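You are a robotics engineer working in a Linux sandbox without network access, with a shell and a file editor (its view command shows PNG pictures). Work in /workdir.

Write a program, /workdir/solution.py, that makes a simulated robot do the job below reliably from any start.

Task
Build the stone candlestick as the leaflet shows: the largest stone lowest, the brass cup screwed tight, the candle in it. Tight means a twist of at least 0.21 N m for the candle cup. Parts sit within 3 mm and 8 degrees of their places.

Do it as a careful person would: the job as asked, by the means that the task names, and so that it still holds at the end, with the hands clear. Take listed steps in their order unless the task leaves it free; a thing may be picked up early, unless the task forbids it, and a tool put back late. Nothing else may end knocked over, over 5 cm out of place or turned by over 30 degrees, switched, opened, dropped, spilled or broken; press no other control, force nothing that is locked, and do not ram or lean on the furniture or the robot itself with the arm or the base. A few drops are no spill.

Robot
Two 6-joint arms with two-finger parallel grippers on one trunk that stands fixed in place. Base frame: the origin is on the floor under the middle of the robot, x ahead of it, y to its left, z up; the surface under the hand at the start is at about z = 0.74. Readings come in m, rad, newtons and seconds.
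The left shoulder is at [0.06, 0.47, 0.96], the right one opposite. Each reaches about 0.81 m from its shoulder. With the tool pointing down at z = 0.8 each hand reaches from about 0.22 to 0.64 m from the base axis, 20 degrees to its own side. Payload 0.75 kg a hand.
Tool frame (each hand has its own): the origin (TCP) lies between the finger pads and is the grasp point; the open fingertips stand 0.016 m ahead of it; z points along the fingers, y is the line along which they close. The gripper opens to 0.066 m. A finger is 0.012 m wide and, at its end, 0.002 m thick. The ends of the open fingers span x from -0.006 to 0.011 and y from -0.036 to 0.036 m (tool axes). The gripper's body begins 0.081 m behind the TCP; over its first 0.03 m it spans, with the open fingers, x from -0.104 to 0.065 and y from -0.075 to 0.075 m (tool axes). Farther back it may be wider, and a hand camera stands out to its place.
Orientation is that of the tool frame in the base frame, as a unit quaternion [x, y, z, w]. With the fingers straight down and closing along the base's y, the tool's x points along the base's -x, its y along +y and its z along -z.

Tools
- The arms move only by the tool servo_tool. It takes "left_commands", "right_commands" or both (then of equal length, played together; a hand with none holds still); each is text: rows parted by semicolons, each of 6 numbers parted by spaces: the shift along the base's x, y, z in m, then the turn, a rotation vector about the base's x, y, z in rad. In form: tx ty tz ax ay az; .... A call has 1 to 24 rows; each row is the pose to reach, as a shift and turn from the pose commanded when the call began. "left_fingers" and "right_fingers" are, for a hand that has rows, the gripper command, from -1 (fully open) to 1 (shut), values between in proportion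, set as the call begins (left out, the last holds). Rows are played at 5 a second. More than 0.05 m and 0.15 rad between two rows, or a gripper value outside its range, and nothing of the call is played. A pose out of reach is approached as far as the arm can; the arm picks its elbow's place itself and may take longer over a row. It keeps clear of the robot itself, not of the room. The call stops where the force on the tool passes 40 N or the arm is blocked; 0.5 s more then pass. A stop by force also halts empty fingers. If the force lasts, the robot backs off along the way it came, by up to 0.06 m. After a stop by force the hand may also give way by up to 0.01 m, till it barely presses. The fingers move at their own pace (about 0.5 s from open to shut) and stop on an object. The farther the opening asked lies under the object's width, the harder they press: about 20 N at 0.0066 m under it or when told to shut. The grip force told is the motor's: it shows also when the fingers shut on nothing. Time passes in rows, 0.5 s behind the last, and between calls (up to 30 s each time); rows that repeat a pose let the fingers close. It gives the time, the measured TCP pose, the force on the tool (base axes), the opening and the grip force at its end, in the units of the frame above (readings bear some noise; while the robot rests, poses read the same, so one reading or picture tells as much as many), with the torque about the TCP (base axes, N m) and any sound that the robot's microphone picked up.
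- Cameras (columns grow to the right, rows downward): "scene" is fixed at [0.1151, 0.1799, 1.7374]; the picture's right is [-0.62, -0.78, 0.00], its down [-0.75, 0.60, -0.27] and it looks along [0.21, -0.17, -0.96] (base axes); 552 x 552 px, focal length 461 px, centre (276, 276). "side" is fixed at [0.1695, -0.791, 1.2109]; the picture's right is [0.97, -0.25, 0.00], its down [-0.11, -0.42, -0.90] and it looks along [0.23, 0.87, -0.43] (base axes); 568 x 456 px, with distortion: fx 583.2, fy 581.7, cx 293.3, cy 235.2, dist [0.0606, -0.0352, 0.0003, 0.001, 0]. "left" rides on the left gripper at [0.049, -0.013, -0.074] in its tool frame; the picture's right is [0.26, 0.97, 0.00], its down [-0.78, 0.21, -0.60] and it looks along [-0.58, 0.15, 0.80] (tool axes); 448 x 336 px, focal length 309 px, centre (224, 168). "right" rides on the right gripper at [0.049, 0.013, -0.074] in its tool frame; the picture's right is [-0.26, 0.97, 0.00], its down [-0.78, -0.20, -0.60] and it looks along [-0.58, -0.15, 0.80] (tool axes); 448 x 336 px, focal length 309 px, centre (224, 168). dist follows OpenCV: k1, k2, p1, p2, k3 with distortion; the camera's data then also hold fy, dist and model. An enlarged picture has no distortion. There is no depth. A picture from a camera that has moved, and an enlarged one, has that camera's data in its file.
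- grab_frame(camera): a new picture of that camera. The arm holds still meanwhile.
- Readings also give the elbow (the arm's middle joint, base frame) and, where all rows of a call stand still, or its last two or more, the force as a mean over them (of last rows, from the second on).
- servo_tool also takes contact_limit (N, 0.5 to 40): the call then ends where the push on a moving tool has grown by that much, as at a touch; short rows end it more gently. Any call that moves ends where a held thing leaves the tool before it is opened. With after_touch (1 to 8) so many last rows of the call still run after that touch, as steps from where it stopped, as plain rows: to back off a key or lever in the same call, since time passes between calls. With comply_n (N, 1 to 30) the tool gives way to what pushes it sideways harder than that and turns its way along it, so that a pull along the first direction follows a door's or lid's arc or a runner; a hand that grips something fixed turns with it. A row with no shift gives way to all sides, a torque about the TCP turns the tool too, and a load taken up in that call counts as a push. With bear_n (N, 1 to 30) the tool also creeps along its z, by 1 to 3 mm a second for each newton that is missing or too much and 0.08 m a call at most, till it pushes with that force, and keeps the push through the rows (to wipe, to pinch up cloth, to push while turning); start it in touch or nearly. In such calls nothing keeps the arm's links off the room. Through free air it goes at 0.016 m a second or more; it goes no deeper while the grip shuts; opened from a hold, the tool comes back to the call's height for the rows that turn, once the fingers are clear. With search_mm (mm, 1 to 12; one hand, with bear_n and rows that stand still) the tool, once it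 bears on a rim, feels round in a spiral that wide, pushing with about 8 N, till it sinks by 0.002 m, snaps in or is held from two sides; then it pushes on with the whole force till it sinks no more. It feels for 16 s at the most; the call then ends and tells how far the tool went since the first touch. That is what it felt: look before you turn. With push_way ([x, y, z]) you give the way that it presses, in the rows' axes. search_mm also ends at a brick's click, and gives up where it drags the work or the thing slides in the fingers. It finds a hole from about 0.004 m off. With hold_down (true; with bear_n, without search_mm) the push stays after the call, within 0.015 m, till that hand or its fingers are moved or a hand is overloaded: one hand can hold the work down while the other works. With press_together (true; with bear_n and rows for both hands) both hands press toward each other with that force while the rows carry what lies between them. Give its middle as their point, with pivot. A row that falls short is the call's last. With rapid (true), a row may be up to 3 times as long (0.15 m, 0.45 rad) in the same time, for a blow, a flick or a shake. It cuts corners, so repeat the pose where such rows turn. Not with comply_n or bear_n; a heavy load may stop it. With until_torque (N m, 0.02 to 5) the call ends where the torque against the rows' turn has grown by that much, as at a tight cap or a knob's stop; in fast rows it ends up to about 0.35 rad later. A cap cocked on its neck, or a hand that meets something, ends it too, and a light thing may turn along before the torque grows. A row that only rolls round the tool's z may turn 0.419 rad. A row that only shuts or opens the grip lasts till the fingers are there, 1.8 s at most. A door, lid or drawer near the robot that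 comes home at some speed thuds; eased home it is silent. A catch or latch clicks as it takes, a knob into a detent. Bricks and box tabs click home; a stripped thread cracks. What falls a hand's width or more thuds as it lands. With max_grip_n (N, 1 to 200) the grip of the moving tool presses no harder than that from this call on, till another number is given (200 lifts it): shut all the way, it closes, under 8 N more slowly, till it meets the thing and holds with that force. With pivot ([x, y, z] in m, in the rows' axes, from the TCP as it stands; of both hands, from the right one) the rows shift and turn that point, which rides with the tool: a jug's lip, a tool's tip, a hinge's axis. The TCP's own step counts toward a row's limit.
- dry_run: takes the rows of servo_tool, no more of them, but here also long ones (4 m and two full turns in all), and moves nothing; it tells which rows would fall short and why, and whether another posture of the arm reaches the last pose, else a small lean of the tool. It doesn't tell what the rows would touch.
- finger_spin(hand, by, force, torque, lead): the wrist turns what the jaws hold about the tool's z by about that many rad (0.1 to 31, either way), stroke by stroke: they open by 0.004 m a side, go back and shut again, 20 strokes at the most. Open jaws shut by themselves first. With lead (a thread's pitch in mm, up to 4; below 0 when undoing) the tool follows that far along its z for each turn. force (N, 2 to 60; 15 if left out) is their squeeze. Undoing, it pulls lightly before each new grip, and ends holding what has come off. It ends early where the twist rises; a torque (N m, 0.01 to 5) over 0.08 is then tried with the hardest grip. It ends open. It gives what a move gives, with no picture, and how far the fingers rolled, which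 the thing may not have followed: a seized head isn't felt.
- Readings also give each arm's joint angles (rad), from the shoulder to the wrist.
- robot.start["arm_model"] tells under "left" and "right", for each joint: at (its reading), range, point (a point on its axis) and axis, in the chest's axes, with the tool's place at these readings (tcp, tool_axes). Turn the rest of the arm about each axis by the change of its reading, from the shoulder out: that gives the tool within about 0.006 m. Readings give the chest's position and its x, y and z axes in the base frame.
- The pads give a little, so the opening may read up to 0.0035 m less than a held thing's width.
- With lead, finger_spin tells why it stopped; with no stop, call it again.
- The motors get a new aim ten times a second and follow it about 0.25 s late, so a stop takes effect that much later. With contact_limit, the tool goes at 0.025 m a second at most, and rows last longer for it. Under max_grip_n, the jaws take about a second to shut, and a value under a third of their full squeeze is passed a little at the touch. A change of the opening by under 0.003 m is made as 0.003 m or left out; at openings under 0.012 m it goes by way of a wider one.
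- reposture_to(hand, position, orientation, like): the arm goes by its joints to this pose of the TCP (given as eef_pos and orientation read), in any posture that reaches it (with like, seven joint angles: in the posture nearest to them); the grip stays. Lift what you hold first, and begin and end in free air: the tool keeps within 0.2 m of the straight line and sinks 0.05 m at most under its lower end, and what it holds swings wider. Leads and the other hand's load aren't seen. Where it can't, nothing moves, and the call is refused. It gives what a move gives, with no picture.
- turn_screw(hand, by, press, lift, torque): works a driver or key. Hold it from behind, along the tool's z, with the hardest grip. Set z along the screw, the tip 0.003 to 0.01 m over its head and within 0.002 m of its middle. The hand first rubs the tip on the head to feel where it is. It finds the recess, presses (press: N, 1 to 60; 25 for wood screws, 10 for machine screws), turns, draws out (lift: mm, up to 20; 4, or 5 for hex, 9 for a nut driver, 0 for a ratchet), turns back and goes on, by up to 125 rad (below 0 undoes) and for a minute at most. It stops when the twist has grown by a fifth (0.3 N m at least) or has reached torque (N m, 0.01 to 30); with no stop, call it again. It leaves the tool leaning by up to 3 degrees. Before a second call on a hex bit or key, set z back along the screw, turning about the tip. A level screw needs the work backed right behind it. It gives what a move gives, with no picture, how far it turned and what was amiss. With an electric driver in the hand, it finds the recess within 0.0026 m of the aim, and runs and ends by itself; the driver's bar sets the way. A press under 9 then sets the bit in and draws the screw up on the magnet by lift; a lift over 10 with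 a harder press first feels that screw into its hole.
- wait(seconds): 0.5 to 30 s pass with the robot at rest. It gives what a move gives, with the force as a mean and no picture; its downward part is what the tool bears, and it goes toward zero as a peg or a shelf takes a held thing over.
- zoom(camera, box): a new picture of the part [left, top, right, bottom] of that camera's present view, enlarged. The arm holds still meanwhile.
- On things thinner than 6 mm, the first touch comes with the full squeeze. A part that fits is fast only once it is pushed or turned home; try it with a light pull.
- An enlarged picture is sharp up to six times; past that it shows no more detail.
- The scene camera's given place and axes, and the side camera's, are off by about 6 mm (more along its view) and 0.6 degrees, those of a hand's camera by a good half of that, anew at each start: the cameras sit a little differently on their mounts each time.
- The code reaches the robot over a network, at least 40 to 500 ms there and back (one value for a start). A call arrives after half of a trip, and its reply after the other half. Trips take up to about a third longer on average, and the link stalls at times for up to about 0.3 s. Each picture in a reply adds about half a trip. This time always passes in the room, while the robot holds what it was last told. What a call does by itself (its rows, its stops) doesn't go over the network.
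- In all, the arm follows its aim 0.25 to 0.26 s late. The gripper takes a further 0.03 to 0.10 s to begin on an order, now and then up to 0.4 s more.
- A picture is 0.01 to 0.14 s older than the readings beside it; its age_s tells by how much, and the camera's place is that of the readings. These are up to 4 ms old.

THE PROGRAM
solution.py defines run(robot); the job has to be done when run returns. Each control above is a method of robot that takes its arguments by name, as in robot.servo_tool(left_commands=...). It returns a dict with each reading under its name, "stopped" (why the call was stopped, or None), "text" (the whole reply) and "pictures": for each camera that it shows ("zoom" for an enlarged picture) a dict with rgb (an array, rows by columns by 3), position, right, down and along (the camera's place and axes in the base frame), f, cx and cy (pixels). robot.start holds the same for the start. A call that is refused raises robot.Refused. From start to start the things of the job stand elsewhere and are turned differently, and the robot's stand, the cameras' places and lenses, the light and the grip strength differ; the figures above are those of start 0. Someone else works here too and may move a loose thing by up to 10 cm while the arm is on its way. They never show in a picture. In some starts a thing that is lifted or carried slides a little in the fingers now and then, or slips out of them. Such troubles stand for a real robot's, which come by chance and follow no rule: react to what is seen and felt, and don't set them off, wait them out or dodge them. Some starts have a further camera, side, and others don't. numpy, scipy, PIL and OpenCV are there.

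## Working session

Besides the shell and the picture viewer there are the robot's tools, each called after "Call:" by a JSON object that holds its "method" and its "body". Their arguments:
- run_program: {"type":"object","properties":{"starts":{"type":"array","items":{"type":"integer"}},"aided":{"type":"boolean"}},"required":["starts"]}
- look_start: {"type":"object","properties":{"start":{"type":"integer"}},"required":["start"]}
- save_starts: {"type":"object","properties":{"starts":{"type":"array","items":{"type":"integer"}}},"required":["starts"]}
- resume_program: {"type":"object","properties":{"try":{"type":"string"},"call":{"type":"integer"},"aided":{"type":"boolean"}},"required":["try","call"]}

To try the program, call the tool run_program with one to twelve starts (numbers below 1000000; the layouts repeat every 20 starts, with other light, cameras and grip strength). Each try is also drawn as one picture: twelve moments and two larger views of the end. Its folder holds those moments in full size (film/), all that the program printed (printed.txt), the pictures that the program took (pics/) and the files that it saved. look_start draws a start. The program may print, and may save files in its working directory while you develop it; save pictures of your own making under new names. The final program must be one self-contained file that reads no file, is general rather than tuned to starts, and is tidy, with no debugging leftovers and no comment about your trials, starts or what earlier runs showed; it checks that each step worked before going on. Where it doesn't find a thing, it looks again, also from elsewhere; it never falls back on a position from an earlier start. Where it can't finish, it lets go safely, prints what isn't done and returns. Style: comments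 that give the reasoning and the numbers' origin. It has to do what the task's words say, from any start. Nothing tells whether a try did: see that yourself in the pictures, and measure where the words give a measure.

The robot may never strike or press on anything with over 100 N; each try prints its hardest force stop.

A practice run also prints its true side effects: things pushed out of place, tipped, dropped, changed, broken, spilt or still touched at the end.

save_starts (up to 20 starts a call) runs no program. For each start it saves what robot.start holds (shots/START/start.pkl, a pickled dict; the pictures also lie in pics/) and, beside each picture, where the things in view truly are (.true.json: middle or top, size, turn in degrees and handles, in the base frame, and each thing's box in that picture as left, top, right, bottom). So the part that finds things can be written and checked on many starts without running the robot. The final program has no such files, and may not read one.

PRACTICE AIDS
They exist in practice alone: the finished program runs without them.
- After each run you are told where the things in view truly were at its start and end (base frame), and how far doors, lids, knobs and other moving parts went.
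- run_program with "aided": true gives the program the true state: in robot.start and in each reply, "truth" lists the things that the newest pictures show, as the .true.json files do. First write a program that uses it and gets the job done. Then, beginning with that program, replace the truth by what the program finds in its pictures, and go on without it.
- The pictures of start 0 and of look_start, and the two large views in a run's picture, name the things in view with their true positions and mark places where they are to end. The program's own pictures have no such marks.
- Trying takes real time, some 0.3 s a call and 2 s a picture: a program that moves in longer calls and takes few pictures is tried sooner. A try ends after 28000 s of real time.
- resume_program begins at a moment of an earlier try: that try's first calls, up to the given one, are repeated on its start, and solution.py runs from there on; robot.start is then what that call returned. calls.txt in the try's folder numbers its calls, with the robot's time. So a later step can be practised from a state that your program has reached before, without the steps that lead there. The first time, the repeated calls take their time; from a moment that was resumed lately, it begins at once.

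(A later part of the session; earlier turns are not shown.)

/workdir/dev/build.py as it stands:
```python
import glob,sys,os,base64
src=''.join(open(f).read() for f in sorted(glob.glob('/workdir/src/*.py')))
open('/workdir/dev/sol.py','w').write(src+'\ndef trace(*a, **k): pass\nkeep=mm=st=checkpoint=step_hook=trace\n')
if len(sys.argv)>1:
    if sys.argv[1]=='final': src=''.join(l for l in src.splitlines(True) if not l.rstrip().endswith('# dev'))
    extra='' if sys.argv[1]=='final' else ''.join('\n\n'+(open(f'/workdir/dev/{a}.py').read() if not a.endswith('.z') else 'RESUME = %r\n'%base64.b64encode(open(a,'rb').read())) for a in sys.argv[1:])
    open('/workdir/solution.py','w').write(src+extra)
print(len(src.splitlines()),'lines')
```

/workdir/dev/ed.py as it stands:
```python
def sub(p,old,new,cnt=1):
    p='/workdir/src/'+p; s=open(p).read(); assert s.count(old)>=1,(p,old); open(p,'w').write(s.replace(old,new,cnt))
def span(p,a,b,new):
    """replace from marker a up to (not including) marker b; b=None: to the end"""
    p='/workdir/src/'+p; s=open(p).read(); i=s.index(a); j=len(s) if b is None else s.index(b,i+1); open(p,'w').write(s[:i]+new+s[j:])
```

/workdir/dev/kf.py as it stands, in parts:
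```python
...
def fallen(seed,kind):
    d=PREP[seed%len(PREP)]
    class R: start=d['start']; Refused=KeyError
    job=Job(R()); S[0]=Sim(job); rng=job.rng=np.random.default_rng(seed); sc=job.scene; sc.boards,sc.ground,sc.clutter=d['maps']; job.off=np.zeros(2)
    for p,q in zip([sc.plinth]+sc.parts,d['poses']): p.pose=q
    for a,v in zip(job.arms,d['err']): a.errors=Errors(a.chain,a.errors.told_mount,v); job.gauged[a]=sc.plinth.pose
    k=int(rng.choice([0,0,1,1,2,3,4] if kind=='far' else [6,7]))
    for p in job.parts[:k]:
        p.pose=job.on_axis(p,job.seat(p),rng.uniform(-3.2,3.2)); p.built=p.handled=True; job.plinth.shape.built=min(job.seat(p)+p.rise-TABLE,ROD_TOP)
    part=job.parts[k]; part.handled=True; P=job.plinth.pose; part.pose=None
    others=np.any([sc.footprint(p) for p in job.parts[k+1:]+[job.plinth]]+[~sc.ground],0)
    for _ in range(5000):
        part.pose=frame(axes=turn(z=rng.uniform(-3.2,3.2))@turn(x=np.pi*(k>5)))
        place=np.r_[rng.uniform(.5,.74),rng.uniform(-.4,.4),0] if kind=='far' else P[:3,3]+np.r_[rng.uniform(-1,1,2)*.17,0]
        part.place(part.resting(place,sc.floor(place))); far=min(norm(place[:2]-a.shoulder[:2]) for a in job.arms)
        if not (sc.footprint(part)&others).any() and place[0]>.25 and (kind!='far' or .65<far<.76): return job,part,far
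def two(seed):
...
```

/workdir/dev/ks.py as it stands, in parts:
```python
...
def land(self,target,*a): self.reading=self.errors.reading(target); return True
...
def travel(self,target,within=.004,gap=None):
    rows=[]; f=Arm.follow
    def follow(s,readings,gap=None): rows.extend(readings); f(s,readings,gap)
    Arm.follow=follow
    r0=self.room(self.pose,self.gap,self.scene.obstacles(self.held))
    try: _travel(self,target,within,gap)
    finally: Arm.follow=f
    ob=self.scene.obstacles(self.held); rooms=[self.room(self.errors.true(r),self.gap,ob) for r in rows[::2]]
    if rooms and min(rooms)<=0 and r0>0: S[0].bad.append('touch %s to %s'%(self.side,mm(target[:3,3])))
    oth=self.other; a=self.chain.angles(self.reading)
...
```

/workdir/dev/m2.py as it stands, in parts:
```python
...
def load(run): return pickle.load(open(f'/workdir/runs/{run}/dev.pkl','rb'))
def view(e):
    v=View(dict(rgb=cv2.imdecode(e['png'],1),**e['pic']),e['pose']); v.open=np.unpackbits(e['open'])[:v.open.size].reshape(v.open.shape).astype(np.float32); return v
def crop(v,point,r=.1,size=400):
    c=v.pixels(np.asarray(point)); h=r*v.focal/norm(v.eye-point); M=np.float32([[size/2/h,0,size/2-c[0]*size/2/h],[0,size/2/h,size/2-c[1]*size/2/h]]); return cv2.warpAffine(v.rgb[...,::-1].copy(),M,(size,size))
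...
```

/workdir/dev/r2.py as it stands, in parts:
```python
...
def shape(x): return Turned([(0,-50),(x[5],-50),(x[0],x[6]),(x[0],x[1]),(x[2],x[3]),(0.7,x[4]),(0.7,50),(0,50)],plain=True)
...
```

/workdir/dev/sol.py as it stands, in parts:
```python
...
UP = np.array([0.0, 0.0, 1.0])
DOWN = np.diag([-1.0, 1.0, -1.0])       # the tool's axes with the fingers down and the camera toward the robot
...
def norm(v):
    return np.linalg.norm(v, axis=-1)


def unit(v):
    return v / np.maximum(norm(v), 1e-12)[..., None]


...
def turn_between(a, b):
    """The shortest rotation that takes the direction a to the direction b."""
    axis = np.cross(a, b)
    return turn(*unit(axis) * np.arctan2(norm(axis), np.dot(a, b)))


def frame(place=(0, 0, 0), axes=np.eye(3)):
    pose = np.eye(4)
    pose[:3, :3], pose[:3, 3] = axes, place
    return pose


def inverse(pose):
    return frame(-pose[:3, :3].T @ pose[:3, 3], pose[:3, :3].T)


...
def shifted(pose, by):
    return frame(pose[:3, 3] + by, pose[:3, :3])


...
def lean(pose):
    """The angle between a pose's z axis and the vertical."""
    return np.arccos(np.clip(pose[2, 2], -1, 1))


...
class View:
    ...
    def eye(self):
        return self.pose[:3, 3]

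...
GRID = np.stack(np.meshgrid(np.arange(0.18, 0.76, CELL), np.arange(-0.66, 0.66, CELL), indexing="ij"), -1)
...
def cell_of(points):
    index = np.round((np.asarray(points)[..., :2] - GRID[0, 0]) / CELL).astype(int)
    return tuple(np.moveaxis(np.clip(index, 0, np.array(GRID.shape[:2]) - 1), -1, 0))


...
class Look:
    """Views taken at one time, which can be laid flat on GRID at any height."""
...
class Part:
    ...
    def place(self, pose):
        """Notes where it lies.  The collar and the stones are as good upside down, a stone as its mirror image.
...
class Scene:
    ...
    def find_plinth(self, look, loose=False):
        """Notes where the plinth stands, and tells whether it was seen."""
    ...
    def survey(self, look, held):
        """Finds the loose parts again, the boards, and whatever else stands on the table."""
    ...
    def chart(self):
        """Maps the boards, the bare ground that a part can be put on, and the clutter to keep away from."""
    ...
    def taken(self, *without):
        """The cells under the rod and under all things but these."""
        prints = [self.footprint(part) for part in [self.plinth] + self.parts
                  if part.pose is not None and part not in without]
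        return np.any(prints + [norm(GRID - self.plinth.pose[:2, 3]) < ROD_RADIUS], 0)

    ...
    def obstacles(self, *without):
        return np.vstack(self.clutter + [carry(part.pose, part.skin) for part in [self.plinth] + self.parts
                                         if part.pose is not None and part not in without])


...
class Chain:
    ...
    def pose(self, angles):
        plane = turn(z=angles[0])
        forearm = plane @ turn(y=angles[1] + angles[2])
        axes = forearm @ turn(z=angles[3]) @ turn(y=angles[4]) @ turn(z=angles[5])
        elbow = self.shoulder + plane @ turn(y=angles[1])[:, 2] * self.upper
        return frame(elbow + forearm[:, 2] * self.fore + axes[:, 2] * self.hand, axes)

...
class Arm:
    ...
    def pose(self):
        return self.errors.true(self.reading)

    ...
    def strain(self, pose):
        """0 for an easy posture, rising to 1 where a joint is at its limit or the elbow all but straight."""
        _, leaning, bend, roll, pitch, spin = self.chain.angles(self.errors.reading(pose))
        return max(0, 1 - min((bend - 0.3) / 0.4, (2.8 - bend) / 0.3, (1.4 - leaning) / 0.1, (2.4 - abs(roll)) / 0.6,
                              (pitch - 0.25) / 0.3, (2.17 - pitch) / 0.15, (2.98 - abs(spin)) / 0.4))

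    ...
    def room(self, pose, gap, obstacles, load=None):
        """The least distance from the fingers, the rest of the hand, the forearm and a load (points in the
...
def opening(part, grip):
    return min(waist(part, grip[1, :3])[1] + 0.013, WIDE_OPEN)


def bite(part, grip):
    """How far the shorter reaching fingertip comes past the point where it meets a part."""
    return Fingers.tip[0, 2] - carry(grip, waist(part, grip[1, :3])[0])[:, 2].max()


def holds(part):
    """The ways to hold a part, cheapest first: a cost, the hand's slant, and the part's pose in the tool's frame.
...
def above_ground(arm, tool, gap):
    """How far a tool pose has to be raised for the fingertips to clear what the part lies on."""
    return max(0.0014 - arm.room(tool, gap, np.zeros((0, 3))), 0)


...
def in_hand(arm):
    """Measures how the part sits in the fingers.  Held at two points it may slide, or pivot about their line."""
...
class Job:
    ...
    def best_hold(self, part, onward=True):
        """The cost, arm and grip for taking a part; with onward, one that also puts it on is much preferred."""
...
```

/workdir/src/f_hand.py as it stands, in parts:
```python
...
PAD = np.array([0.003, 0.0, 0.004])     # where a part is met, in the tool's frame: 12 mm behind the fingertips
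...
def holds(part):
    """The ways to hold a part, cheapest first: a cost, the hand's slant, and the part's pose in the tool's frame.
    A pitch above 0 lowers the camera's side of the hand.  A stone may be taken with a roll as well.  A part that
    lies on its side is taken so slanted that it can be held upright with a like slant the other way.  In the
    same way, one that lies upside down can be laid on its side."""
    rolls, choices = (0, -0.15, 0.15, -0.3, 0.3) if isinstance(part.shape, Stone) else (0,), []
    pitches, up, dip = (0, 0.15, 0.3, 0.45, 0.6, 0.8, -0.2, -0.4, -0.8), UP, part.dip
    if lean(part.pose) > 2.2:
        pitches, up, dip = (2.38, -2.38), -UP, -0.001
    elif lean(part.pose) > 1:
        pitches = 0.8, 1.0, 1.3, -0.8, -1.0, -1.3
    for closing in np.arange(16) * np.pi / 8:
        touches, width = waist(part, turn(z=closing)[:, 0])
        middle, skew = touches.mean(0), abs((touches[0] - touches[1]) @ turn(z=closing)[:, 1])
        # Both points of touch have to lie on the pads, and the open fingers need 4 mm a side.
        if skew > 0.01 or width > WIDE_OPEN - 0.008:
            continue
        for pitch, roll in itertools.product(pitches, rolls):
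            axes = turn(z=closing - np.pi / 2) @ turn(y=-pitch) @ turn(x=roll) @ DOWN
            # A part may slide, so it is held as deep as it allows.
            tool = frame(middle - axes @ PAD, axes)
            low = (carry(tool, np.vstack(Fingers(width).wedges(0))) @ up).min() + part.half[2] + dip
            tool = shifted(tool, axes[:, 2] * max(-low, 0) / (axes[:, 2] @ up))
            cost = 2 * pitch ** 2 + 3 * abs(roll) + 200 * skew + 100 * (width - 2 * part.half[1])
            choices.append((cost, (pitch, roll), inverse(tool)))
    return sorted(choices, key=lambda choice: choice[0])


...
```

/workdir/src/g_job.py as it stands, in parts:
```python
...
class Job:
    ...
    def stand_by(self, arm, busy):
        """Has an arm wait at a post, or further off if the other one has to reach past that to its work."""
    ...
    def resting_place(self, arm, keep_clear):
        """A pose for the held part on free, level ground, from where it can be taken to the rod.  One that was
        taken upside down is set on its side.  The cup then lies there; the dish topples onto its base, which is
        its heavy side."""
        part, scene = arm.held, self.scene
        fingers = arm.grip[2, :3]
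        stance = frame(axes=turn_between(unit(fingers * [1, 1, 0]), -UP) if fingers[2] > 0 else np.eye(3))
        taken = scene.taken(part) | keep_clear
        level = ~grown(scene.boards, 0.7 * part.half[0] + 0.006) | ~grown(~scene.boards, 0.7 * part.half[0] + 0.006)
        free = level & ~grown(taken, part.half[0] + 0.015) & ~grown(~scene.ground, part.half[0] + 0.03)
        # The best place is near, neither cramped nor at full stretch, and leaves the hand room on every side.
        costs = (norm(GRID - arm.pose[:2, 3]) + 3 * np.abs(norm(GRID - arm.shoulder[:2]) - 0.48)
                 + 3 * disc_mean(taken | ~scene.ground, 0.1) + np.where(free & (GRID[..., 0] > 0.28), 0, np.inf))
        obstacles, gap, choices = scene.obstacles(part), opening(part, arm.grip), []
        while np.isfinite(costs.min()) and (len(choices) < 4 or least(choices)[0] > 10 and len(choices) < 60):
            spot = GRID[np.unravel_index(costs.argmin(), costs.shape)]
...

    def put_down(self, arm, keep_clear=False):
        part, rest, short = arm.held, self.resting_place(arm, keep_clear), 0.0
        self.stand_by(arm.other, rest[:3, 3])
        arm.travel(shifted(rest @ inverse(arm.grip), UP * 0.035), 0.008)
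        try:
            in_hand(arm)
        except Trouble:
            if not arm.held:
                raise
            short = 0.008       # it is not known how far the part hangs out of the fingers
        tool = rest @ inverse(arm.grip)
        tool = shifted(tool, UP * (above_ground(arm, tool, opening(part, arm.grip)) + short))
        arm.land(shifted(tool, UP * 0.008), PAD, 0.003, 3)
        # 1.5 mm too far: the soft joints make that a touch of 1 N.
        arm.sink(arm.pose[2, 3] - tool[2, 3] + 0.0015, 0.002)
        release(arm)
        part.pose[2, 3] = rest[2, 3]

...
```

```bash
cd /workdir; for s in 20 21 22 23 24 25; do echo "#### $s"; grep -E "RESULT|TROUBLE|BEFORE|AFTER|goal|FLIPPED|RELEASED|FETCHED| rake| take|put down|stopped" runs/044_start$s/trace.txt | sed 's/array//; s/ \+/ /g' | cut -c1-110; done
```

```text
#### 20
70 take grey stone left cost 1.09 slant 26.0
86 TROUBLE there is no room to put the grey stone down 
96 put down grey stone [410. 132. 759.8] cost 3.4 6
115 take grey stone left cost 1.35 slant 26.0
127 TROUBLE there is no room to put the grey stone down 
137 put down grey stone [432. 506. 751.8] cost 3.8 4
157 take drip dish right cost 1.74 slant 46.0
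190 FLIPPED drip dish (([600., -367., 744.]), 180)
199 take drip dish right cost 24.12 slant 136.0
214 put down drip dish [538. -368. 767.] cost 3.0 4
228 RELEASED drip dish (([523., -367., 767.]), 90)
237 take drip dish right cost 2.45 slant 46.0
254 TROUBLE the drip dish is not where it was 
276 take drip dish right cost 1.04 slant 17.0
292 FETCHED drip dish
292 put down drip dish [582. -366. 744.5] cost 2.0 4
302 RELEASED drip dish (([570., -365., 744.]), 0)
302 RESULT dish True
309 take cup right cost 1.49 slant 46.0
342 FLIPPED cup (([309., 132., 763.]), 68)
352 rake cup left 7.2 [42.5 -14.8 -0.3] gap 15.6
371 rake cup left 7.3 [14.8 42.5 -0.3] gap 15.6
387 rake cup left 7.3 [40.5 19.6 -0.6] gap 15.6
406 rake cup left 7.4 [-29.9 -33.6 0.5] gap 15.6
424 rake cup left 7.3 [-29.9 -33.6 0.1] gap 15.6
448 rake cup left 7.3 [44.9 2.6 0. ] gap 15.6
458 TROUBLE no hand can take the cup where it lies 
478 take cup left cost 12.73 slant 136.0
495 TROUBLE the cup is not where it was 
507 FLIPPED cup (([377., 133., 762.]), 91)
517 take cup left cost 3.52 slant 57.0
529 FETCHED cup
529 put down cup [334. 60. 757.] cost 1.2 4
542 RELEASED cup (([320., 61., 757.]), 0)
542 RESULT cup True
#### 21
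67 rake white stone left 5.3 [56.1 -57. 1.8] gap 29.3
86 take white stone left cost 1.38 slant 26.0
99 TROUBLE there is no room to put the white stone down 
108 put down white stone [544. 518. 750.8] cost 2.0 4
127 take white stone left cost 1.47 slant 26.0
139 TROUBLE there is no room to put the white stone down 
148 put down white stone [544. 518. 750.8] cost 2.0 4
169 take drip dish right cost 1.66 slant 46.0
179 TROUBLE no place to tip over 
189 put down drip dish [378. -80. 744.5] cost 4.5 21
208 take drip dish right cost 2.07 slant 46.0
220 TROUBLE no place to tip over 
229 put down drip dish [378. -82. 744.5] cost 3.9 19
249 take cup right cost 1.44 slant 46.0
263 TROUBLE no place to tip over 
272 put down cup [360. -168. 757.] cost 3.4 26
291 take cup right cost 1.44 slant 46.0
308 TROUBLE no place to tip over 
317 put down cup [360. -168. 757.] cost 3.2 27
#### 22
68 take grey stone left cost 0.71 slant 26.0
83 put down grey stone [642. 160. 751.8] cost 4.2 1
100 BEFORE grey stone (([651., 160., 752.]), 0)
100 rake grey stone left 9.6 [-75.1 27.5 0.6] gap 0.0
112 goal [567.3 189.8 751.8]
113 AFTER grey stone (([575., 189., 752.]), 0)
120 take grey stone left cost 3.97 slant 35.0
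137 put down grey stone [472. 248. 759.8] cost 2.6 4
147 RESULT draw True
156 take drip dish right cost 1.71 slant 46.0
187 FLIPPED drip dish (([575., -336., 744.]), 180)
196 take drip dish right cost 23.21 slant 136.0
208 put down drip dish [514. -326. 767.] cost 4.3 4
220 RELEASED drip dish (([527., -352., 744.]), 0)
235 take drip dish right cost 1.93 slant 34.0
250 FETCHED drip dish
250 put down drip dish [514. -328. 744.5] cost 2.4 4
262 RELEASED drip dish (([525., -335., 744.]), 0)
262 RESULT dish True
269 take cup right cost 1.43 slant 46.0
303 FLIPPED cup (([349., -343., 757.]), 0)
312 rake cup right 8.7 [40.8 18.9 1.3] gap 15.6
335 TROUBLE the cup is not where it was 
360 TROUBLE the cup is not where it was 
370 FLIPPED cup (([417., -334., 755.]), 90)
386 take cup right cost 3.52 slant 57.0
398 FETCHED cup
398 put down cup [370. -104. 757.] cost 1.4 4
411 RELEASED cup (([379., -114., 757.]), 0)
411 RESULT cup True
#### 23
69 take white stone left cost 1.31 slant 26.0
87 TROUBLE there is no room to put the white stone down 
97 put down white stone [520. 356. 758.8] cost 2.0 4
116 take white stone left cost 1.21 slant 26.0
129 TROUBLE there is no room to put the white stone down 
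138 put down white stone [520. 356. 758.8] cost 2.1 4
159 take drip dish right cost 1.68 slant 46.0
196 FLIPPED drip dish (([453., -521., 744.]), 180)
206 take drip dish right cost 22.9 slant 136.0
218 put down drip dish [486. -408. 766.8] cost 3.8 4
230 RELEASED drip dish (([474., -434., 744.]), 0)
244 take drip dish right cost 1.64 slant 26.0
258 FETCHED drip dish
258 put down drip dish [486. -408. 744.5] cost 2.4 4
268 RELEASED drip dish (([488., -412., 744.]), 0)
268 RESULT dish True
275 take cup right cost 1.43 slant 46.0
303 FLIPPED cup (([637., -213., 758.]), 46)
330 TROUBLE no hand can take the cup where it lies 
358 TROUBLE no hand can take the cup where it lies 
368 FLIPPED cup (([637., -213., 758.]), 46)
388 TROUBLE no hand can take the cup where it lies 
415 TROUBLE the cup is not where it was 
448 TROUBLE no hand can take the cup where it lies 
457 RESULT cup None
#### 24
68 take grey stone left cost 1.34 slant 26.0
80 TROUBLE there is no room to put the grey stone down 
90 put down grey stone [520. 328. 751.8] cost 2.8 7
111 take grey stone left cost 1.27 slant 26.0
123 TROUBLE there is no room to put the grey stone down 
132 put down grey stone [520. 328. 751.8] cost 2.8 7
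154 take drip dish right cost 1.7 slant 46.0
173 TROUBLE no place to tip over 
182 put down drip dish [532. -480. 744.5] cost 2.5 4
202 take drip dish right cost 2.12 slant 46.0
234 FLIPPED drip dish (([472., -577., 744.]), 180)
245 take drip dish right cost 23.09 slant 136.0
249 TROUBLE the drip dish is not where it was 
268 take drip dish right cost 22.99 slant 136.0
279 put down drip dish [532. -480. 766.8] cost 2.8 4
291 RELEASED drip dish (([513., -492., 744.]), 0)
306 take drip dish right cost 1.21 slant 9.0
319 FETCHED drip dish
319 put down drip dish [532. -480. 744.5] cost 1.4 4
330 RELEASED drip dish (([533., -472., 744.]), 0)
330 RESULT dish True
337 take cup right cost 1.46 slant 46.0
372 FLIPPED cup (([635., -452., 755.]), 90)
381 take cup right cost 11.89 slant 136.0
401 put down cup [476. -256. 765.] cost 22.1 60
424 FLIPPED cup (([477., -248., 765.]), 180)
433 take cup right cost 21.57 slant 136.0
451 put down cup [560. -334. 754.2] cost 3.3 4
462 RELEASED cup (([564., -323., 755.]), 90)
473 take cup right cost 2.47 slant 46.0
489 TROUBLE the cup is not where it was 
508 take cup right cost 2.91 slant 57.0
521 FETCHED cup
521 put down cup [476. -256. 765.] cost 0.7 4
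534 RELEASED cup (([476., -249., 765.]), 0)
534 RESULT cup True
#### 25
67 take white stone left cost 1.51 slant 26.0
82 TROUBLE there is no room to put the white stone down 
91 put down white stone [526. 396. 750.8] cost 1.9 7
110 take white stone left cost 1.4 slant 26.0
122 TROUBLE there is no room to put the white stone down 
131 put down white stone [526. 396. 750.8] cost 2.0 7
152 take drip dish right cost 1.69 slant 46.0
187 FLIPPED drip dish (([548., -222., 744.]), 180)
196 take drip dish right cost 23.55 slant 136.0
218 put down drip dish [474. -186. 767.] cost 2.9 4
231 RELEASED drip dish (([456., -189., 751.]), 16)
245 take drip dish right cost 1.15 slant 17.0
257 FETCHED drip dish
257 put down drip dish [522. -236. 744.5] cost 2.3 4
269 RELEASED drip dish (([525., -243., 744.]), 0)
269 RESULT dish True
276 take cup right cost 1.47 slant 46.0
309 FLIPPED cup (([374., -314., 758.]), 47)
318 rake cup right 8.9 [-2.7 44.9 7.7] gap 15.6
344 TROUBLE the cup is not where it was 
371 TROUBLE the cup is not where it was 
382 FLIPPED cup (([366., -275., 759.]), 35)
398 take cup right cost 1.26 slant 17.0
413 TROUBLE the cup is not where it was 
432 take cup right cost 2.33 slant 46.0
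443 FETCHED cup
443 put down cup [442. -326. 757.] cost 1.1 4
454 RELEASED cup (([445., -333., 757.]), 0)
454 RESULT cup True
```

```bash
cd /workdir; sed -n '/FLIPPED cup/,$p' runs/044_start23/trace.txt | grep -v "tip " | cut -c1-170 | tail -22; grep -A14 "BEFORE" runs/044_start22/trace.txt | cut -c1-120; cat > /tmp/v.py <<'EOF'
import sys; sys.path.insert(0,'/workdir/dev')
from m2 import *
D=load('044_start23'); E=[e for e in D if e['tag']=='exam' and e['n']>370][:3]; T=[e for e in D if e['tag']=='tile'][-3:]
ims=[cv2.resize(view(e).rgb[...,::-1],(533,400)) for e in E[:2]]+[crop(view(T[0]),np.array([.637,-.213,.758]),.15)]
cv2.imwrite('/tmp/a.png',np.hstack(ims))
EOF
python3 /tmp/v.py
```

```text
322   examine cup [0.77 0.57] [-1. 0.3 -2.3] mm [-1.8 -37.3 7.6] deg at [636.7 -209.2 758.3] lean 47.0
330   examine cup [0.6 0.61] [-1.9 0.3 2.2] mm [9.4 -6.3 11.2] deg at [634.8 -208.8 760.4] lean 43.0
330 TROUBLE no hand can take the cup where it lies 
339 survey [474.1 -7.5] missing []
350   examine cup [0.73 0.6 ] [-1.4 -1.3 -0.6] mm [-14.2 -66.8 21.2] deg at [635.3 -209.2 758.7] lean 46.0
358   examine cup [0.62 0.69] [-0.9 2.1 1.1] mm [10.7 -3.7 11.1] deg at [634.4 -207.2 759.8] lean 45.0
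358 TROUBLE no hand can take the cup where it lies 
367 survey [474.1 -7.5] missing []
368 FLIPPED cup (array([637., -213., 758.]), 46)
380   examine cup [0.53 0.63] [-1.1 -1.5 -1.1] mm [-42.7 -51. 14.6] deg at [635.6 -209.5 758. ] lean 46.0
388   examine cup [0.59 0.61] [-1.6 3.3 2.2] mm [-1.2 -2.7 1.8] deg at [634. -206.1 760.2] lean 43.0
388 TROUBLE no hand can take the cup where it lies 
397 survey [474.1 -7.5] missing []
407   examine cup [0.48 0.6 ] [-1.5 -1.2 -1.1] mm [-20.8 -62.5 19.1] deg at [635.2 -209.1 758.2] lean 47.0
414   examine cup [0.33 0.45] [1.2 4.7 -2.2] mm [-118.9 -53.4 83.6] deg at [631.7 -203.5 776.6] lean 145.0
415 TROUBLE the cup is not where it was 
424 survey [474.1 -7.5] missing []
437   examine cup [0.74 0.71] [-0. -1.6 -1.7] mm [-43.1 -52.5 15.7] deg at [636.7 -209.5 757.7] lean 46.0
448   examine cup [0.6 0.64] [-2.5 1.6 1. ] mm [-0.2 -0.9 -0.1] deg at [634.2 -207.8 758.7] lean 45.0
448 TROUBLE no hand can take the cup where it lies 
457 survey [474.1 -7.5] missing []
457 RESULT cup None
100 BEFORE grey stone (array([651., 160., 752.]), 0)
100  rake grey stone left 9.6 [-75.1 27.5 0.6] gap 0.0
103     tip [642.5 166.4 827.9] F [22. -14.7 -3. ]
104     tip [641. 160.5 807. ] F [17.8 -13.2 -2.3]
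105     tip [642.6 161.1 805.1] F [14.8 -9.4 -1.4]
106     tip [642.5 161.9 804.6] F [-7.6 4.9 -1.1]
108    land [4.8 1.3 15.1] [0.8 -0.1 2.9]
109     tip [642.5 162.4 761.3] F [0.4 0.4 3.9]
110     tip [571.4 189.7 759.2] F [14.4 -8.7 1.3]
111     tip [567.7 190.8 774.5] F [-1.4 0.1 -7.3]
112     tip [576.6 186.2 797.5] F [-0.3 0.8 -5.1]
112 goal [567.3 189.8 751.8]
113 AFTER grey stone (array([575., 189., 752.]), 0)
114     tip [577.8 185.4 802.4] F [-1.2 0.5 -6.7]
120   examine grey stone [0.88 0.9 ] [-0.2 2.7 -0.8] mm [-0.1 -0.2 -1.2] deg at [567.1 192.5 751. ] lean 0.0
```

View /tmp/a.png

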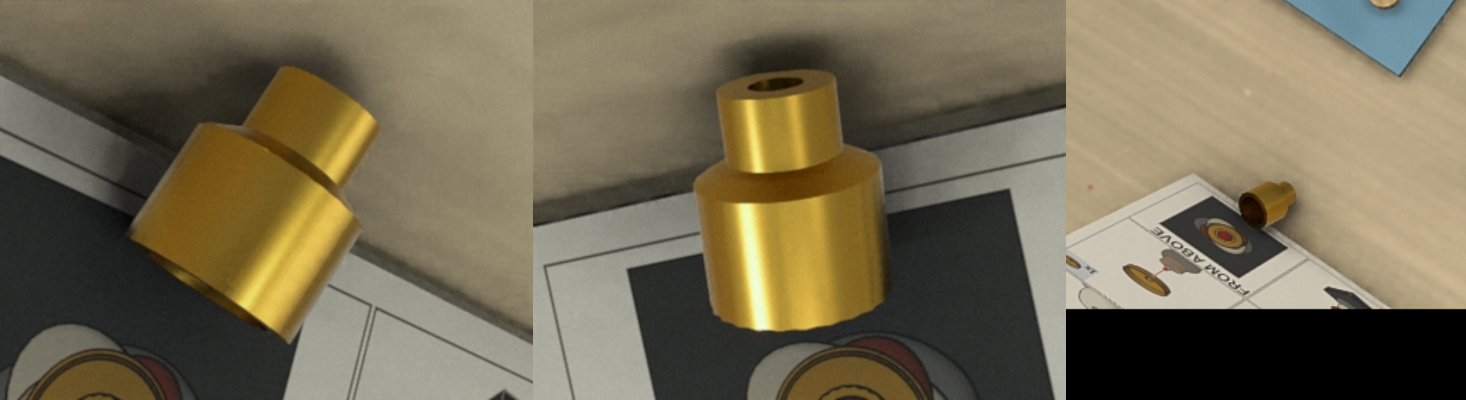

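```bash
cd /workdir/dev; cat > m4.py <<'EOF'
from m2 import *
import sol,ks
PREP=pickle.load(open('/workdir/dev/prepared.pkl','rb'))
class R: start=PREP[0]['start']; Refused=KeyError
D=load('044_start23'); T=[e for e in D if e['tag']=='tile'][-3:]; E=[e for e in D if e['tag']=='exam'][-3]
job=Job(R()); sc=job.scene; look=Look([view(e) for e in T]); sc.find_plinth(look); cup=job.cup; cup.handled=job.parts[6].handled=True; sc.survey(look,None); cup.place(E['fit'])
print(cup.pose[:3,3],cup.pose[:3,2]); C=np.vstack(sc.clutter); near=C[norm(C-cup.pose[:3,3])<.035]; print(((near-cup.pose[:3,3])*1000).round()[:12], len(near))
arm=job.right; ob=sc.obstacles(cup); out=[]
for cost,slant,grip in holds(cup):
    tool,gap=cup.pose@inverse(grip),opening(cup,grip)
    if arm.strain(tool)<1 and lean(tool@frame(axes=DOWN))<1:
        lift=UP*above_ground(arm,tool,gap); t=shifted(tool,lift); out.append((slant[0],round(lean(tool@frame(axes=DOWN)),2),round(lift[2]*1000,1),round(arm.room(t,gap,ob)*1000,1),round(bite(cup,inverse(t)@cup.pose)*1000,1)))
print([tuple(map(float,o)) for o in out]); print(job.best_hold(cup))
im=ks.chart(sc); c=cell_of(C[C[:,2]<.745]); im[GRID.shape[0]-1-c[0],GRID.shape[1]-1-c[1]]=(0,0,255); cv2.imwrite('/tmp/a.png',cv2.resize(im[:200,200:600],None,fx=3,fy=3,interpolation=0))
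EOF
python3 m4.py
```

```text
[ 0.64 -0.21  0.76] [ 0.7  -0.19  0.69]
[[ 15. -19. -18.]
 [ 15. -11. -18.]
 [ 15.  -3. -18.]
 [ 15.   5. -18.]
 [ 15.  13. -18.]
 [ 15.  21. -18.]
 [ 21. -27.   2.]
 [ 21. -19.   2.]
 [ 21. -11.   2.]
 [ 21.  -3.   2.]
 [ 21.   5.   2.]
 [ 21.  13.   2.]] 13
[]
None
```

View /tmp/a.png

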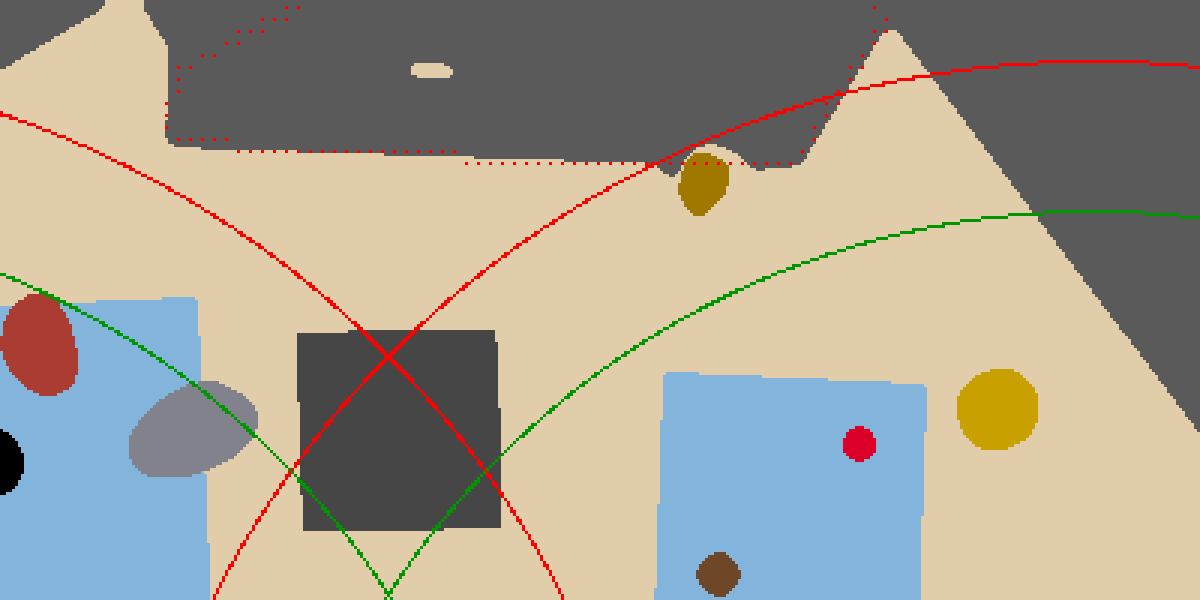

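```bash
cd /workdir; cat > /tmp/e5.py <<'EOF'
import sys; sys.path.insert(0,'/workdir/dev')
from ed import *
span('f_hand.py','''    pitches, up, dip = (0, 0.15''','''    for closing in np.arange(16)''','''    pitches = (0, 0.15, 0.3, 0.45, 0.6, 0.8, -0.2, -0.4, -0.8) if lean(part.pose) < 1 else (0.8, -0.8)
    if lean(part.pose) > 0.5 and isinstance(part.shape, Turned):
        pitches += 1.0, 1.3, 2.0, 2.38, -1.0, -1.3, -2.0, -2.38
''')
sub('f_hand.py','''            tool = frame(middle - axes @ PAD, axes)
''','''            tool = frame(middle - axes @ PAD, axes)
            up, dip = (UP, part.dip) if axes[2, 2] < 0 else (-UP, -0.001)
''')
EOF
python3 /tmp/e5.py; python3 dev/build.py; cd dev; export OMP_NUM_THREADS=1; python3 m4.py | tail -7 | cut -c1-300; sed -i "s/k=int(rng.choice(\[0,0,1,1,2,3,4\] if kind=='far' else \[6,7\]))/k=int(rng.choice({'far':[0,0,1,1,2,3,4],'inv':[6,7],'roll':[5,7,7,7,8]}[kind]))/; s/turn(x=np.pi\*(k>5)))/turn(x={'far':0,'inv':np.pi,'roll':rng.choice([1.57,1.19]) if k==7 else 1.57}[kind]))/; s/if kind=='far' else P/if kind!='inv' else P/; s/(kind!='far' or .65<far<.76)/(kind=='inv' or .55+.1*(kind=='far')<far<.72+.04*(kind=='far'))/" kf.py; time python3 kf.py 0 24 roll; python3 kf.py 0 6 inv
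```

```text
2048 lines
 [ 21.   5.   2.]
 [ 21.  13.   2.]] 13
[(1.0, 0.36, 0.0, 0.0, 11.6), (1.0, 0.64, 2.7, 0.0, 9.5), (-1.0, 0.36, 0.0, 0.0, 11.6), (-1.0, 0.64, 2.2, 0.0, 9.8), (1.3, 0.49, 0.0, 0.0, 11.6), (1.3, 0.59, 0.0, 3.1, 11.6), (1.3, 0.83, 2.6, 0.3, 9.9), (-1.3, 0.49, 0.0, 0.0, 11.6), (-1.3, 0.59, 0.0, 3.9, 11.6), (-1.3, 0.83, 2.6, 0.0, 9.9)]
(np.float64(4.628948986120274), <sol.Arm object at 0x7f32954cb750>, array([[-0.25, -0.1 , -0.96,  0.01],
       [-0.38,  0.92,  0.  ,  0.  ],
       [ 0.89,  0.37, -0.27,  0.01],
       [ 0.  ,  0.  ,  0.  ,  1.  ]]))
0 candle [ 601. -377.] [ 221. -317.] far 0.55 rake 0 hook 0 down 0 1s  
2 candle [ 635. -280.] [ 245. -240.] far 0.59 rake 0 hook 0 down 0 1s  
3 candle [641. 190.] [281. 260.] far 0.63 rake 0 hook 0 down 0 1s  
4 cup [631. 322.] [231. 392.] far 0.61 rake 0 hook 0 down 0 1s  
1 cup [532. -78.] [192. -78.] far 0.62 rake 0 hook 0 down 1 5s  ['touch right to [ 445. -182.  807.]']
5 cup [594.  -6.] [214. -36.] far 0.71 rake 0 hook 0 down 1 3s  
7 candle [ 573. -177.] [ 183. -207.] far 0.60 rake 0 hook 0 down 0 1s  
6 cup [735. 262.] [355. 292.] far 0.71 rake 0 hook 0 down 0 4s no look 
8 cup [ 615. -207.] [ 245. -257.] far 0.62 rake 0 hook 0 down 0 1s  
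9 cup [605. -12.] [225.  38.] far 0.69 rake 0 hook 0 down 0 1s  
10 cup [730. 260.] [370. 320.] far 0.71 rake 0 hook 0 down 0 1s  
11 collar [589.   9.] [219.  55.] far 0.71 rake 0 hook 0 down 0 1s  
12 cup [562. -66.] [ 135. -138.] far 0.64 rake 0 hook 0 down 0 1s  
13 candle [569. 251.] [189. 281.] far 0.56 rake 0 hook 0 down 0 1s  
14 collar [ 679. -349.] [ 299. -309.] far 0.63 rake 0 hook 0 down 0 1s  
15 candle [ 594. -215.] [ 224. -265.] far 0.60 rake 0 hook 0 down 0 1s  
17 cup [636.  87.] [256. 137.] far 0.70 rake 0 hook 0 down 0 1s  
18 candle [575. 189.] [225. 209.] far 0.59 rake 0 hook 0 down 0 1s  
16 cup [666. 367.] [306. 427.] far 0.61 rake 0 hook 0 down 1 5s  ['touch left to [480. 230. 805.]']
20 candle [521. -26.] [151.  24.] far 0.65 rake 0 hook 0 down 0 1s  
19 cup [720. 342.] [380. 332.] far 0.68 rake 0 hook 0 down 1 4s  ['touch left to [486. 298. 805.]']
21 cup [ 662. -242.] [ 292. -202.] far 0.65 rake 0 hook 0 down 0 1s  
22 cup [633.  86.] [233. 126.] far 0.67 rake 0 hook 0 down 0 1s  
23 collar [552. 173.] [172. 213.] far 0.58 rake 0 hook 0 down 0 1s  
1 drip dish [ 357. -161.] [  17. -161.] far 0.43 rake 0 hook 0 down 1 4s  
0 cup [528.  47.] [148. 107.] far 0.61 rake 0 hook 0 down 1 4s  
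2 cup [549.  22.] [159.  62.] far 0.65 rake 0 hook 0 down 1 3s  
3 cup [390.  11.] [30. 81.] far 0.55 rake 0 hook 0 down 1 4s  
4 cup [415.  67.] [ 15. 137.] far 0.55 rake 0 hook 0 down 1 4s  
5 cup [550.  82.] [170.  52.] far 0.62 rake 0 hook 0 down 1 4s  
real	0m20.525s
user	0m38.360s
sys	0m0.275s
```

```bash
cd /workdir/dev; export OMP_NUM_THREADS=1; sed -i "s/S\[0\].bad.append('touch %s to %s'%(self.side,mm(target\[:3,3\])))/S[0].bad.append('touch %s to %s'%(self.side,mm(target[:3,3]))); LOG.append('TOUCH %s %s %s'%(mm(rooms),mm(r0),[mm(self.errors.true(r)[:3,3]) for r in rows[::2]]))/" ks.py; python3 kf.py 1 2 roll v | cut -c1-900;  python3 kf.py 16 17 roll v | cut -c1-900
```

```text
1 cup [532. -78.] [192. -78.] far 0.62 rake 0 hook 0 down 1 5s  ['touch right to [ 445. -182.  807.]']
 take cup right cost 13.19 slant 57.0
 put down cup [ 434. -174.  765.] cost 1.8 4
TOUCH [18. 37. 64. 88. 84. 77. 72. 72. 61. 51. 45. 44. 42. 39. 39. 43. 50. 56. 57. 34.  9.  0.] 14.0 [array([532., -84., 806.]), array([532., -84., 843.]), array([532., -84., 881.]), array([532., -84., 910.]), array([528., -90., 908.]), array([523., -97., 906.]), array([ 517., -104.,  905.]), array([ 512., -112.,  903.]), array([ 506., -119.,  902.]), array([ 500., -126.,  902.]), array([ 494., -133.,  902.]), array([ 488., -139.,  902.]), array([ 481., -146.,  902.]), array([ 475., -152.,  903.]), array([ 469., -159.,  904.]), array([ 462., -165.,  905.]), array([ 456., -171.,  906.]), array([ 450., -177.,  908.]), array([ 445., -182.,  910.]), array([ 445., -182.,  885.]), array([ 445., -182.,  851.]), array([ 445., -182.,  816.])]
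 take cup right cost 0.37 slant 9.0
16 cup [666. 367.] [306. 427.] far 0.61 rake 0 hook 0 down 1 4s  ['touch left to [480. 230. 805.]']
 take cup left cost 15.5 slant 74.0
 put down cup [482. 234. 765.] cost 6.3 4
TOUCH [29. 54. 61. 63. 66. 69. 71. 67. 64. 62. 59. 56. 53. 51. 49. 47. 46. 46. 46. 47. 48. 50. 49. 52. 51. 43. 45. 47. 41. 35. 31. 30. 30. 32. 26. -3.] 20.0 [array([667., 366., 800.]), array([661., 367., 839.]), array([658., 366., 849.]), array([650., 361., 843.]), array([643., 355., 838.]), array([636., 350., 834.]), array([628., 345., 830.]), array([621., 340., 826.]), array([614., 336., 822.]), array([607., 332., 820.]), array([600., 328., 817.]), array([593., 324., 815.]), array([587., 320., 813.]), array([580., 317., 812.]), array([574., 313., 811.]), array([568., 310., 810.]), array([562., 307., 810.]), array([556., 303., 810.]), array([551., 300., 811.]), array([545., 297., 812.]), array([540., 293., 813.]), array([535., 289., 814.]), array([530., 286., 816.]), array([525., 282., 818.]), array([521., 278., 820.]), array([516., 274., 823.]), array([512., 269., 825.]), array([507., 
 take cup left cost 0.51 slant 17.0
```

```bash
cd /workdir; cat > /tmp/e6.py <<'EOF'
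import sys; sys.path.insert(0,'/workdir/dev')
from ed import *
span('g_job.py','''        """A pose for the held part on free''','''        taken = scene.taken(part) | keep_clear''','''        """A pose for the held part on free, level ground, from where it can be taken to the rod.  If the hand would
        have to slant by over 0.9 to stand it upright, it is set on its side.  The dish then topples onto its base,
        which is its heavy side."""
        part, scene, fingers, stance = arm.held, self.scene, arm.grip[2, :3], np.eye(4)
        if isinstance(part.shape, Turned) and fingers[2] > -np.cos(0.9):
            stance = frame(axes=turn_between(unit(fingers * [1, 1, 0]), -UP))
''')
span('g_job.py','''    def put_down(self, arm, keep_clear=False):''','''        arm.land(shifted(tool, UP * 0.008), PAD''','''    def put_down(self, arm, keep_clear=False):
        def at_rest():
            tool = rest @ inverse(arm.grip)
            return shifted(tool, UP * above_ground(arm, tool, opening(part, arm.grip)))

        part, rest, short = arm.held, self.resting_place(arm, keep_clear), 0.0
        self.stand_by(arm.other, rest[:3, 3])
        arm.travel(shifted(at_rest(), UP * 0.035), 0.008)
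        try:
            in_hand(arm)
        except Trouble:
            if not arm.held:
                raise
            short = 0.008       # it is not known how far the part hangs out of the fingers
        tool = shifted(at_rest(), UP * short)
''')
EOF
python3 /tmp/e6.py; python3 dev/build.py; cd dev; export OMP_NUM_THREADS=1; python3 kf.py 0 24 roll | grep -v "down 0 .s  $"; python3 kf.py 0 6 inv; (python3 ks.py 0 6 & python3 ks.py 6 12; wait) | cut -c1-150; cat sv1.py | head -30
```

```text
2051 lines
1 cup [532. -78.] [192. -78.] far 0.62 rake 0 hook 0 down 1 3s  
5 cup [594.  -6.] [214. -36.] far 0.71 rake 0 hook 0 down 1 3s  
6 cup [735. 262.] [355. 292.] far 0.71 rake 0 hook 0 down 0 4s no look 
16 cup [666. 367.] [306. 427.] far 0.61 rake 0 hook 0 down 1 3s  
19 cup [720. 342.] [380. 332.] far 0.68 rake 0 hook 0 down 1 3s  
0 cup [528.  47.] [148. 107.] far 0.61 rake 0 hook 0 down 1 3s  
1 drip dish [ 357. -161.] [  17. -161.] far 0.43 rake 0 hook 0 down 1 4s  
2 cup [549.  22.] [159.  62.] far 0.65 rake 0 hook 0 down 1 3s  
3 cup [390.  11.] [30. 81.] far 0.55 rake 0 hook 0 down 1 4s  
4 cup [415.  67.] [ 15. 137.] far 0.55 rake 0 hook 0 down 1 4s  
5 cup [550.  82.] [170.  52.] far 0.62 rake 0 hook 0 down 1 3s  
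6 ok [534. -34.] [380. -30.] down 1 rake 0 maxcost 2.87 31s   
0 ok [538. -37.] [390. -40.] down 1 rake 0 maxcost 2.39 33s   
7 ok [557.  62.] [380.  40.] down 1 rake 0 maxcost 3.37 31s   
8 ok [448.  89.] [370.  40.] down 0 rake 0 maxcost 3.37 24s   
1 ok [516. 116.] [360.  10.] down 1 rake 0 maxcost 3.01 72s   
9 ok [549. -82.] [380. -50.] down 2 rake 0 maxcost 5.76 33s   
2 ok [468. -32.] [400. -50.] down 0 rake 0 maxcost 3.08 26s   
3 ok [416. -45.] [416. -45.] down 0 rake 0 maxcost 7.16 23s   
10 ok [561. -88.] [400. -30.] down 2 rake 0 maxcost 2.17 53s   
4 ok [534.   9.] [370. -50.] down 1 rake 0 maxcost 2.14 30s   
11 ok [378. -40.] [378. -40.] down 0 rake 0 maxcost 5.62 15s   
5 ok [555.  23.] [390.  50.] down 1 rake 0 maxcost 2.33 31s   
from data import *
from sol import *
import time
R={}; ims=[]
class Rb: pass
for s in range(20):
    T=[e for e in LOG(s) if e.get('tag') in('tile','scene')]; tr=truth(T[0]); views=[View(e['pic'],camera_pose(e['pic'])) for e in T[1:]]; t0=time.time(); off=None; o=''
    rb=Rb(); rb.start=dict(pictures=dict(scene=T[0]['pic'])); S=Scene(rb); S.survey(views)
    for p in [S.plinth]+S.parts:
        k=p.name.replace(' stone','').replace('drip ','')
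        if p.pose is None: o+=f' {k}:NONE'; continue
        d=(p.pose[:2,3]-tr[k]['centre'][:2])*1000
        if off is None: off=d
        e=norm(d-off); ye=np.degrees(wrap(heading(p.pose)-np.radians(tr[k]['yaw'])))
        R.setdefault(k,[]).append((p.fit.merit,p.fit.match))
        if e>12 or (isinstance(p.shape,Stone) and abs(ye)>10): o+=f' {k}: e{e:.0f} y{ye:.0f}'
    print(s,f'{time.time()-t0:.1f}s',off.round(),o)
    tone,src=Look(views).flat(TABLE+.004); im=np.dstack([np.clip(170+tone[...,0]*140,0,255)]*3)*(src>=0)[...,None]
    im[S.boards]*=[.7,.8,1.2]; im[S.clutter]*=[1.2,.6,.6]; im[~S.ground&~S.clutter]*=[.6,1.2,.6]; ims.append(np.clip(im,0,255).astype(np.uint8)[::-1,::-1])
for k,v in R.items(): print(k,np.sort(v,0)[[0,1,10]].T.ravel())
mont(ims,4,'/tmp/a.png',0.6)
```

```bash
cd /workdir; export OMP_NUM_THREADS=1; sed -i 's/^    sc.survey(look,None)$/    sc.survey(look,None); sc.survey(look,None)/' dev/sv2.py; (python3 dev/sv2.py sol 0,300 & python3 dev/sv2.py sol 70,240; wait) | cut -c1-150; python3 dev/build.py final; python3 -m py_compile solution.py; awk 'length>120' solution.py | wc -l; grep -n "trace\|keep(\|# dev" solution.py
```

```text
70.0 2  cup: e17
70.0 12  tan: e16
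gain 70.0 bad 2 105s
240.0 1  cup:NONE
240.0 2 no plinth
240.0 12  tan: e15
gain 240.0 bad 12 108s
0.0 12  tan: e16
gain 0.0 bad 1 104s
300.0 1  cup:NONE
300.0 2 no plinth
300.0 11  cup:NONE
gain 300.0 bad 12 112s
2008 lines
0
```

```bash
cd /workdir; export OMP_NUM_THREADS=1; sed -i 's/^    sc.survey(look,None); sc.survey(look,None)$/    sc.survey(look,None)/' dev/sv2.py; sed -i "s/^        if p.pose is None: o+=f' {k}:NONE'/        if hasattr(sc,'clear') and not sc.clear[S.cell_of(tr[k]['centre'])]: o+=f' {k}:NOTCLEAR'\n        if p.pose is None: o+=f' {k}:NONE'/" dev/sv2.py; (cat /tmp/src_041/*.py; printf '\ndef trace(*a, **k): pass\nkeep=mm=st=checkpoint=step_hook=trace\n') > dev/sol_old.py; (python3 dev/sv2.py sol 240,300 > /tmp/n.txt & python3 dev/sv2.py sol_old 240,300 > /tmp/o.txt; wait); cat /tmp/n.txt; echo; cat /tmp/o.txt
```

```text
240.0 1  cup:NONE
240.0 2 no plinth
240.0 12  tan: e15
gain 240.0 bad 12 61s
300.0 1  cup:NONE
300.0 2 no plinth
300.0 11  cup:NONE
gain 300.0 bad 12 64s

240.0 1  cup:NONE
240.0 2 no plinth
240.0 12  tan: e15
gain 240.0 bad 12 59s
300.0 1  cup:NONE
300.0 2 no plinth
300.0 11  cup:NONE
gain 300.0 bad 12 63s
```

```bash
cd /workdir; cp solution.py /tmp/solution_045.py; rm -rf /tmp/src_045; cp -r src /tmp/src_045
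```

```text
(no output)
```

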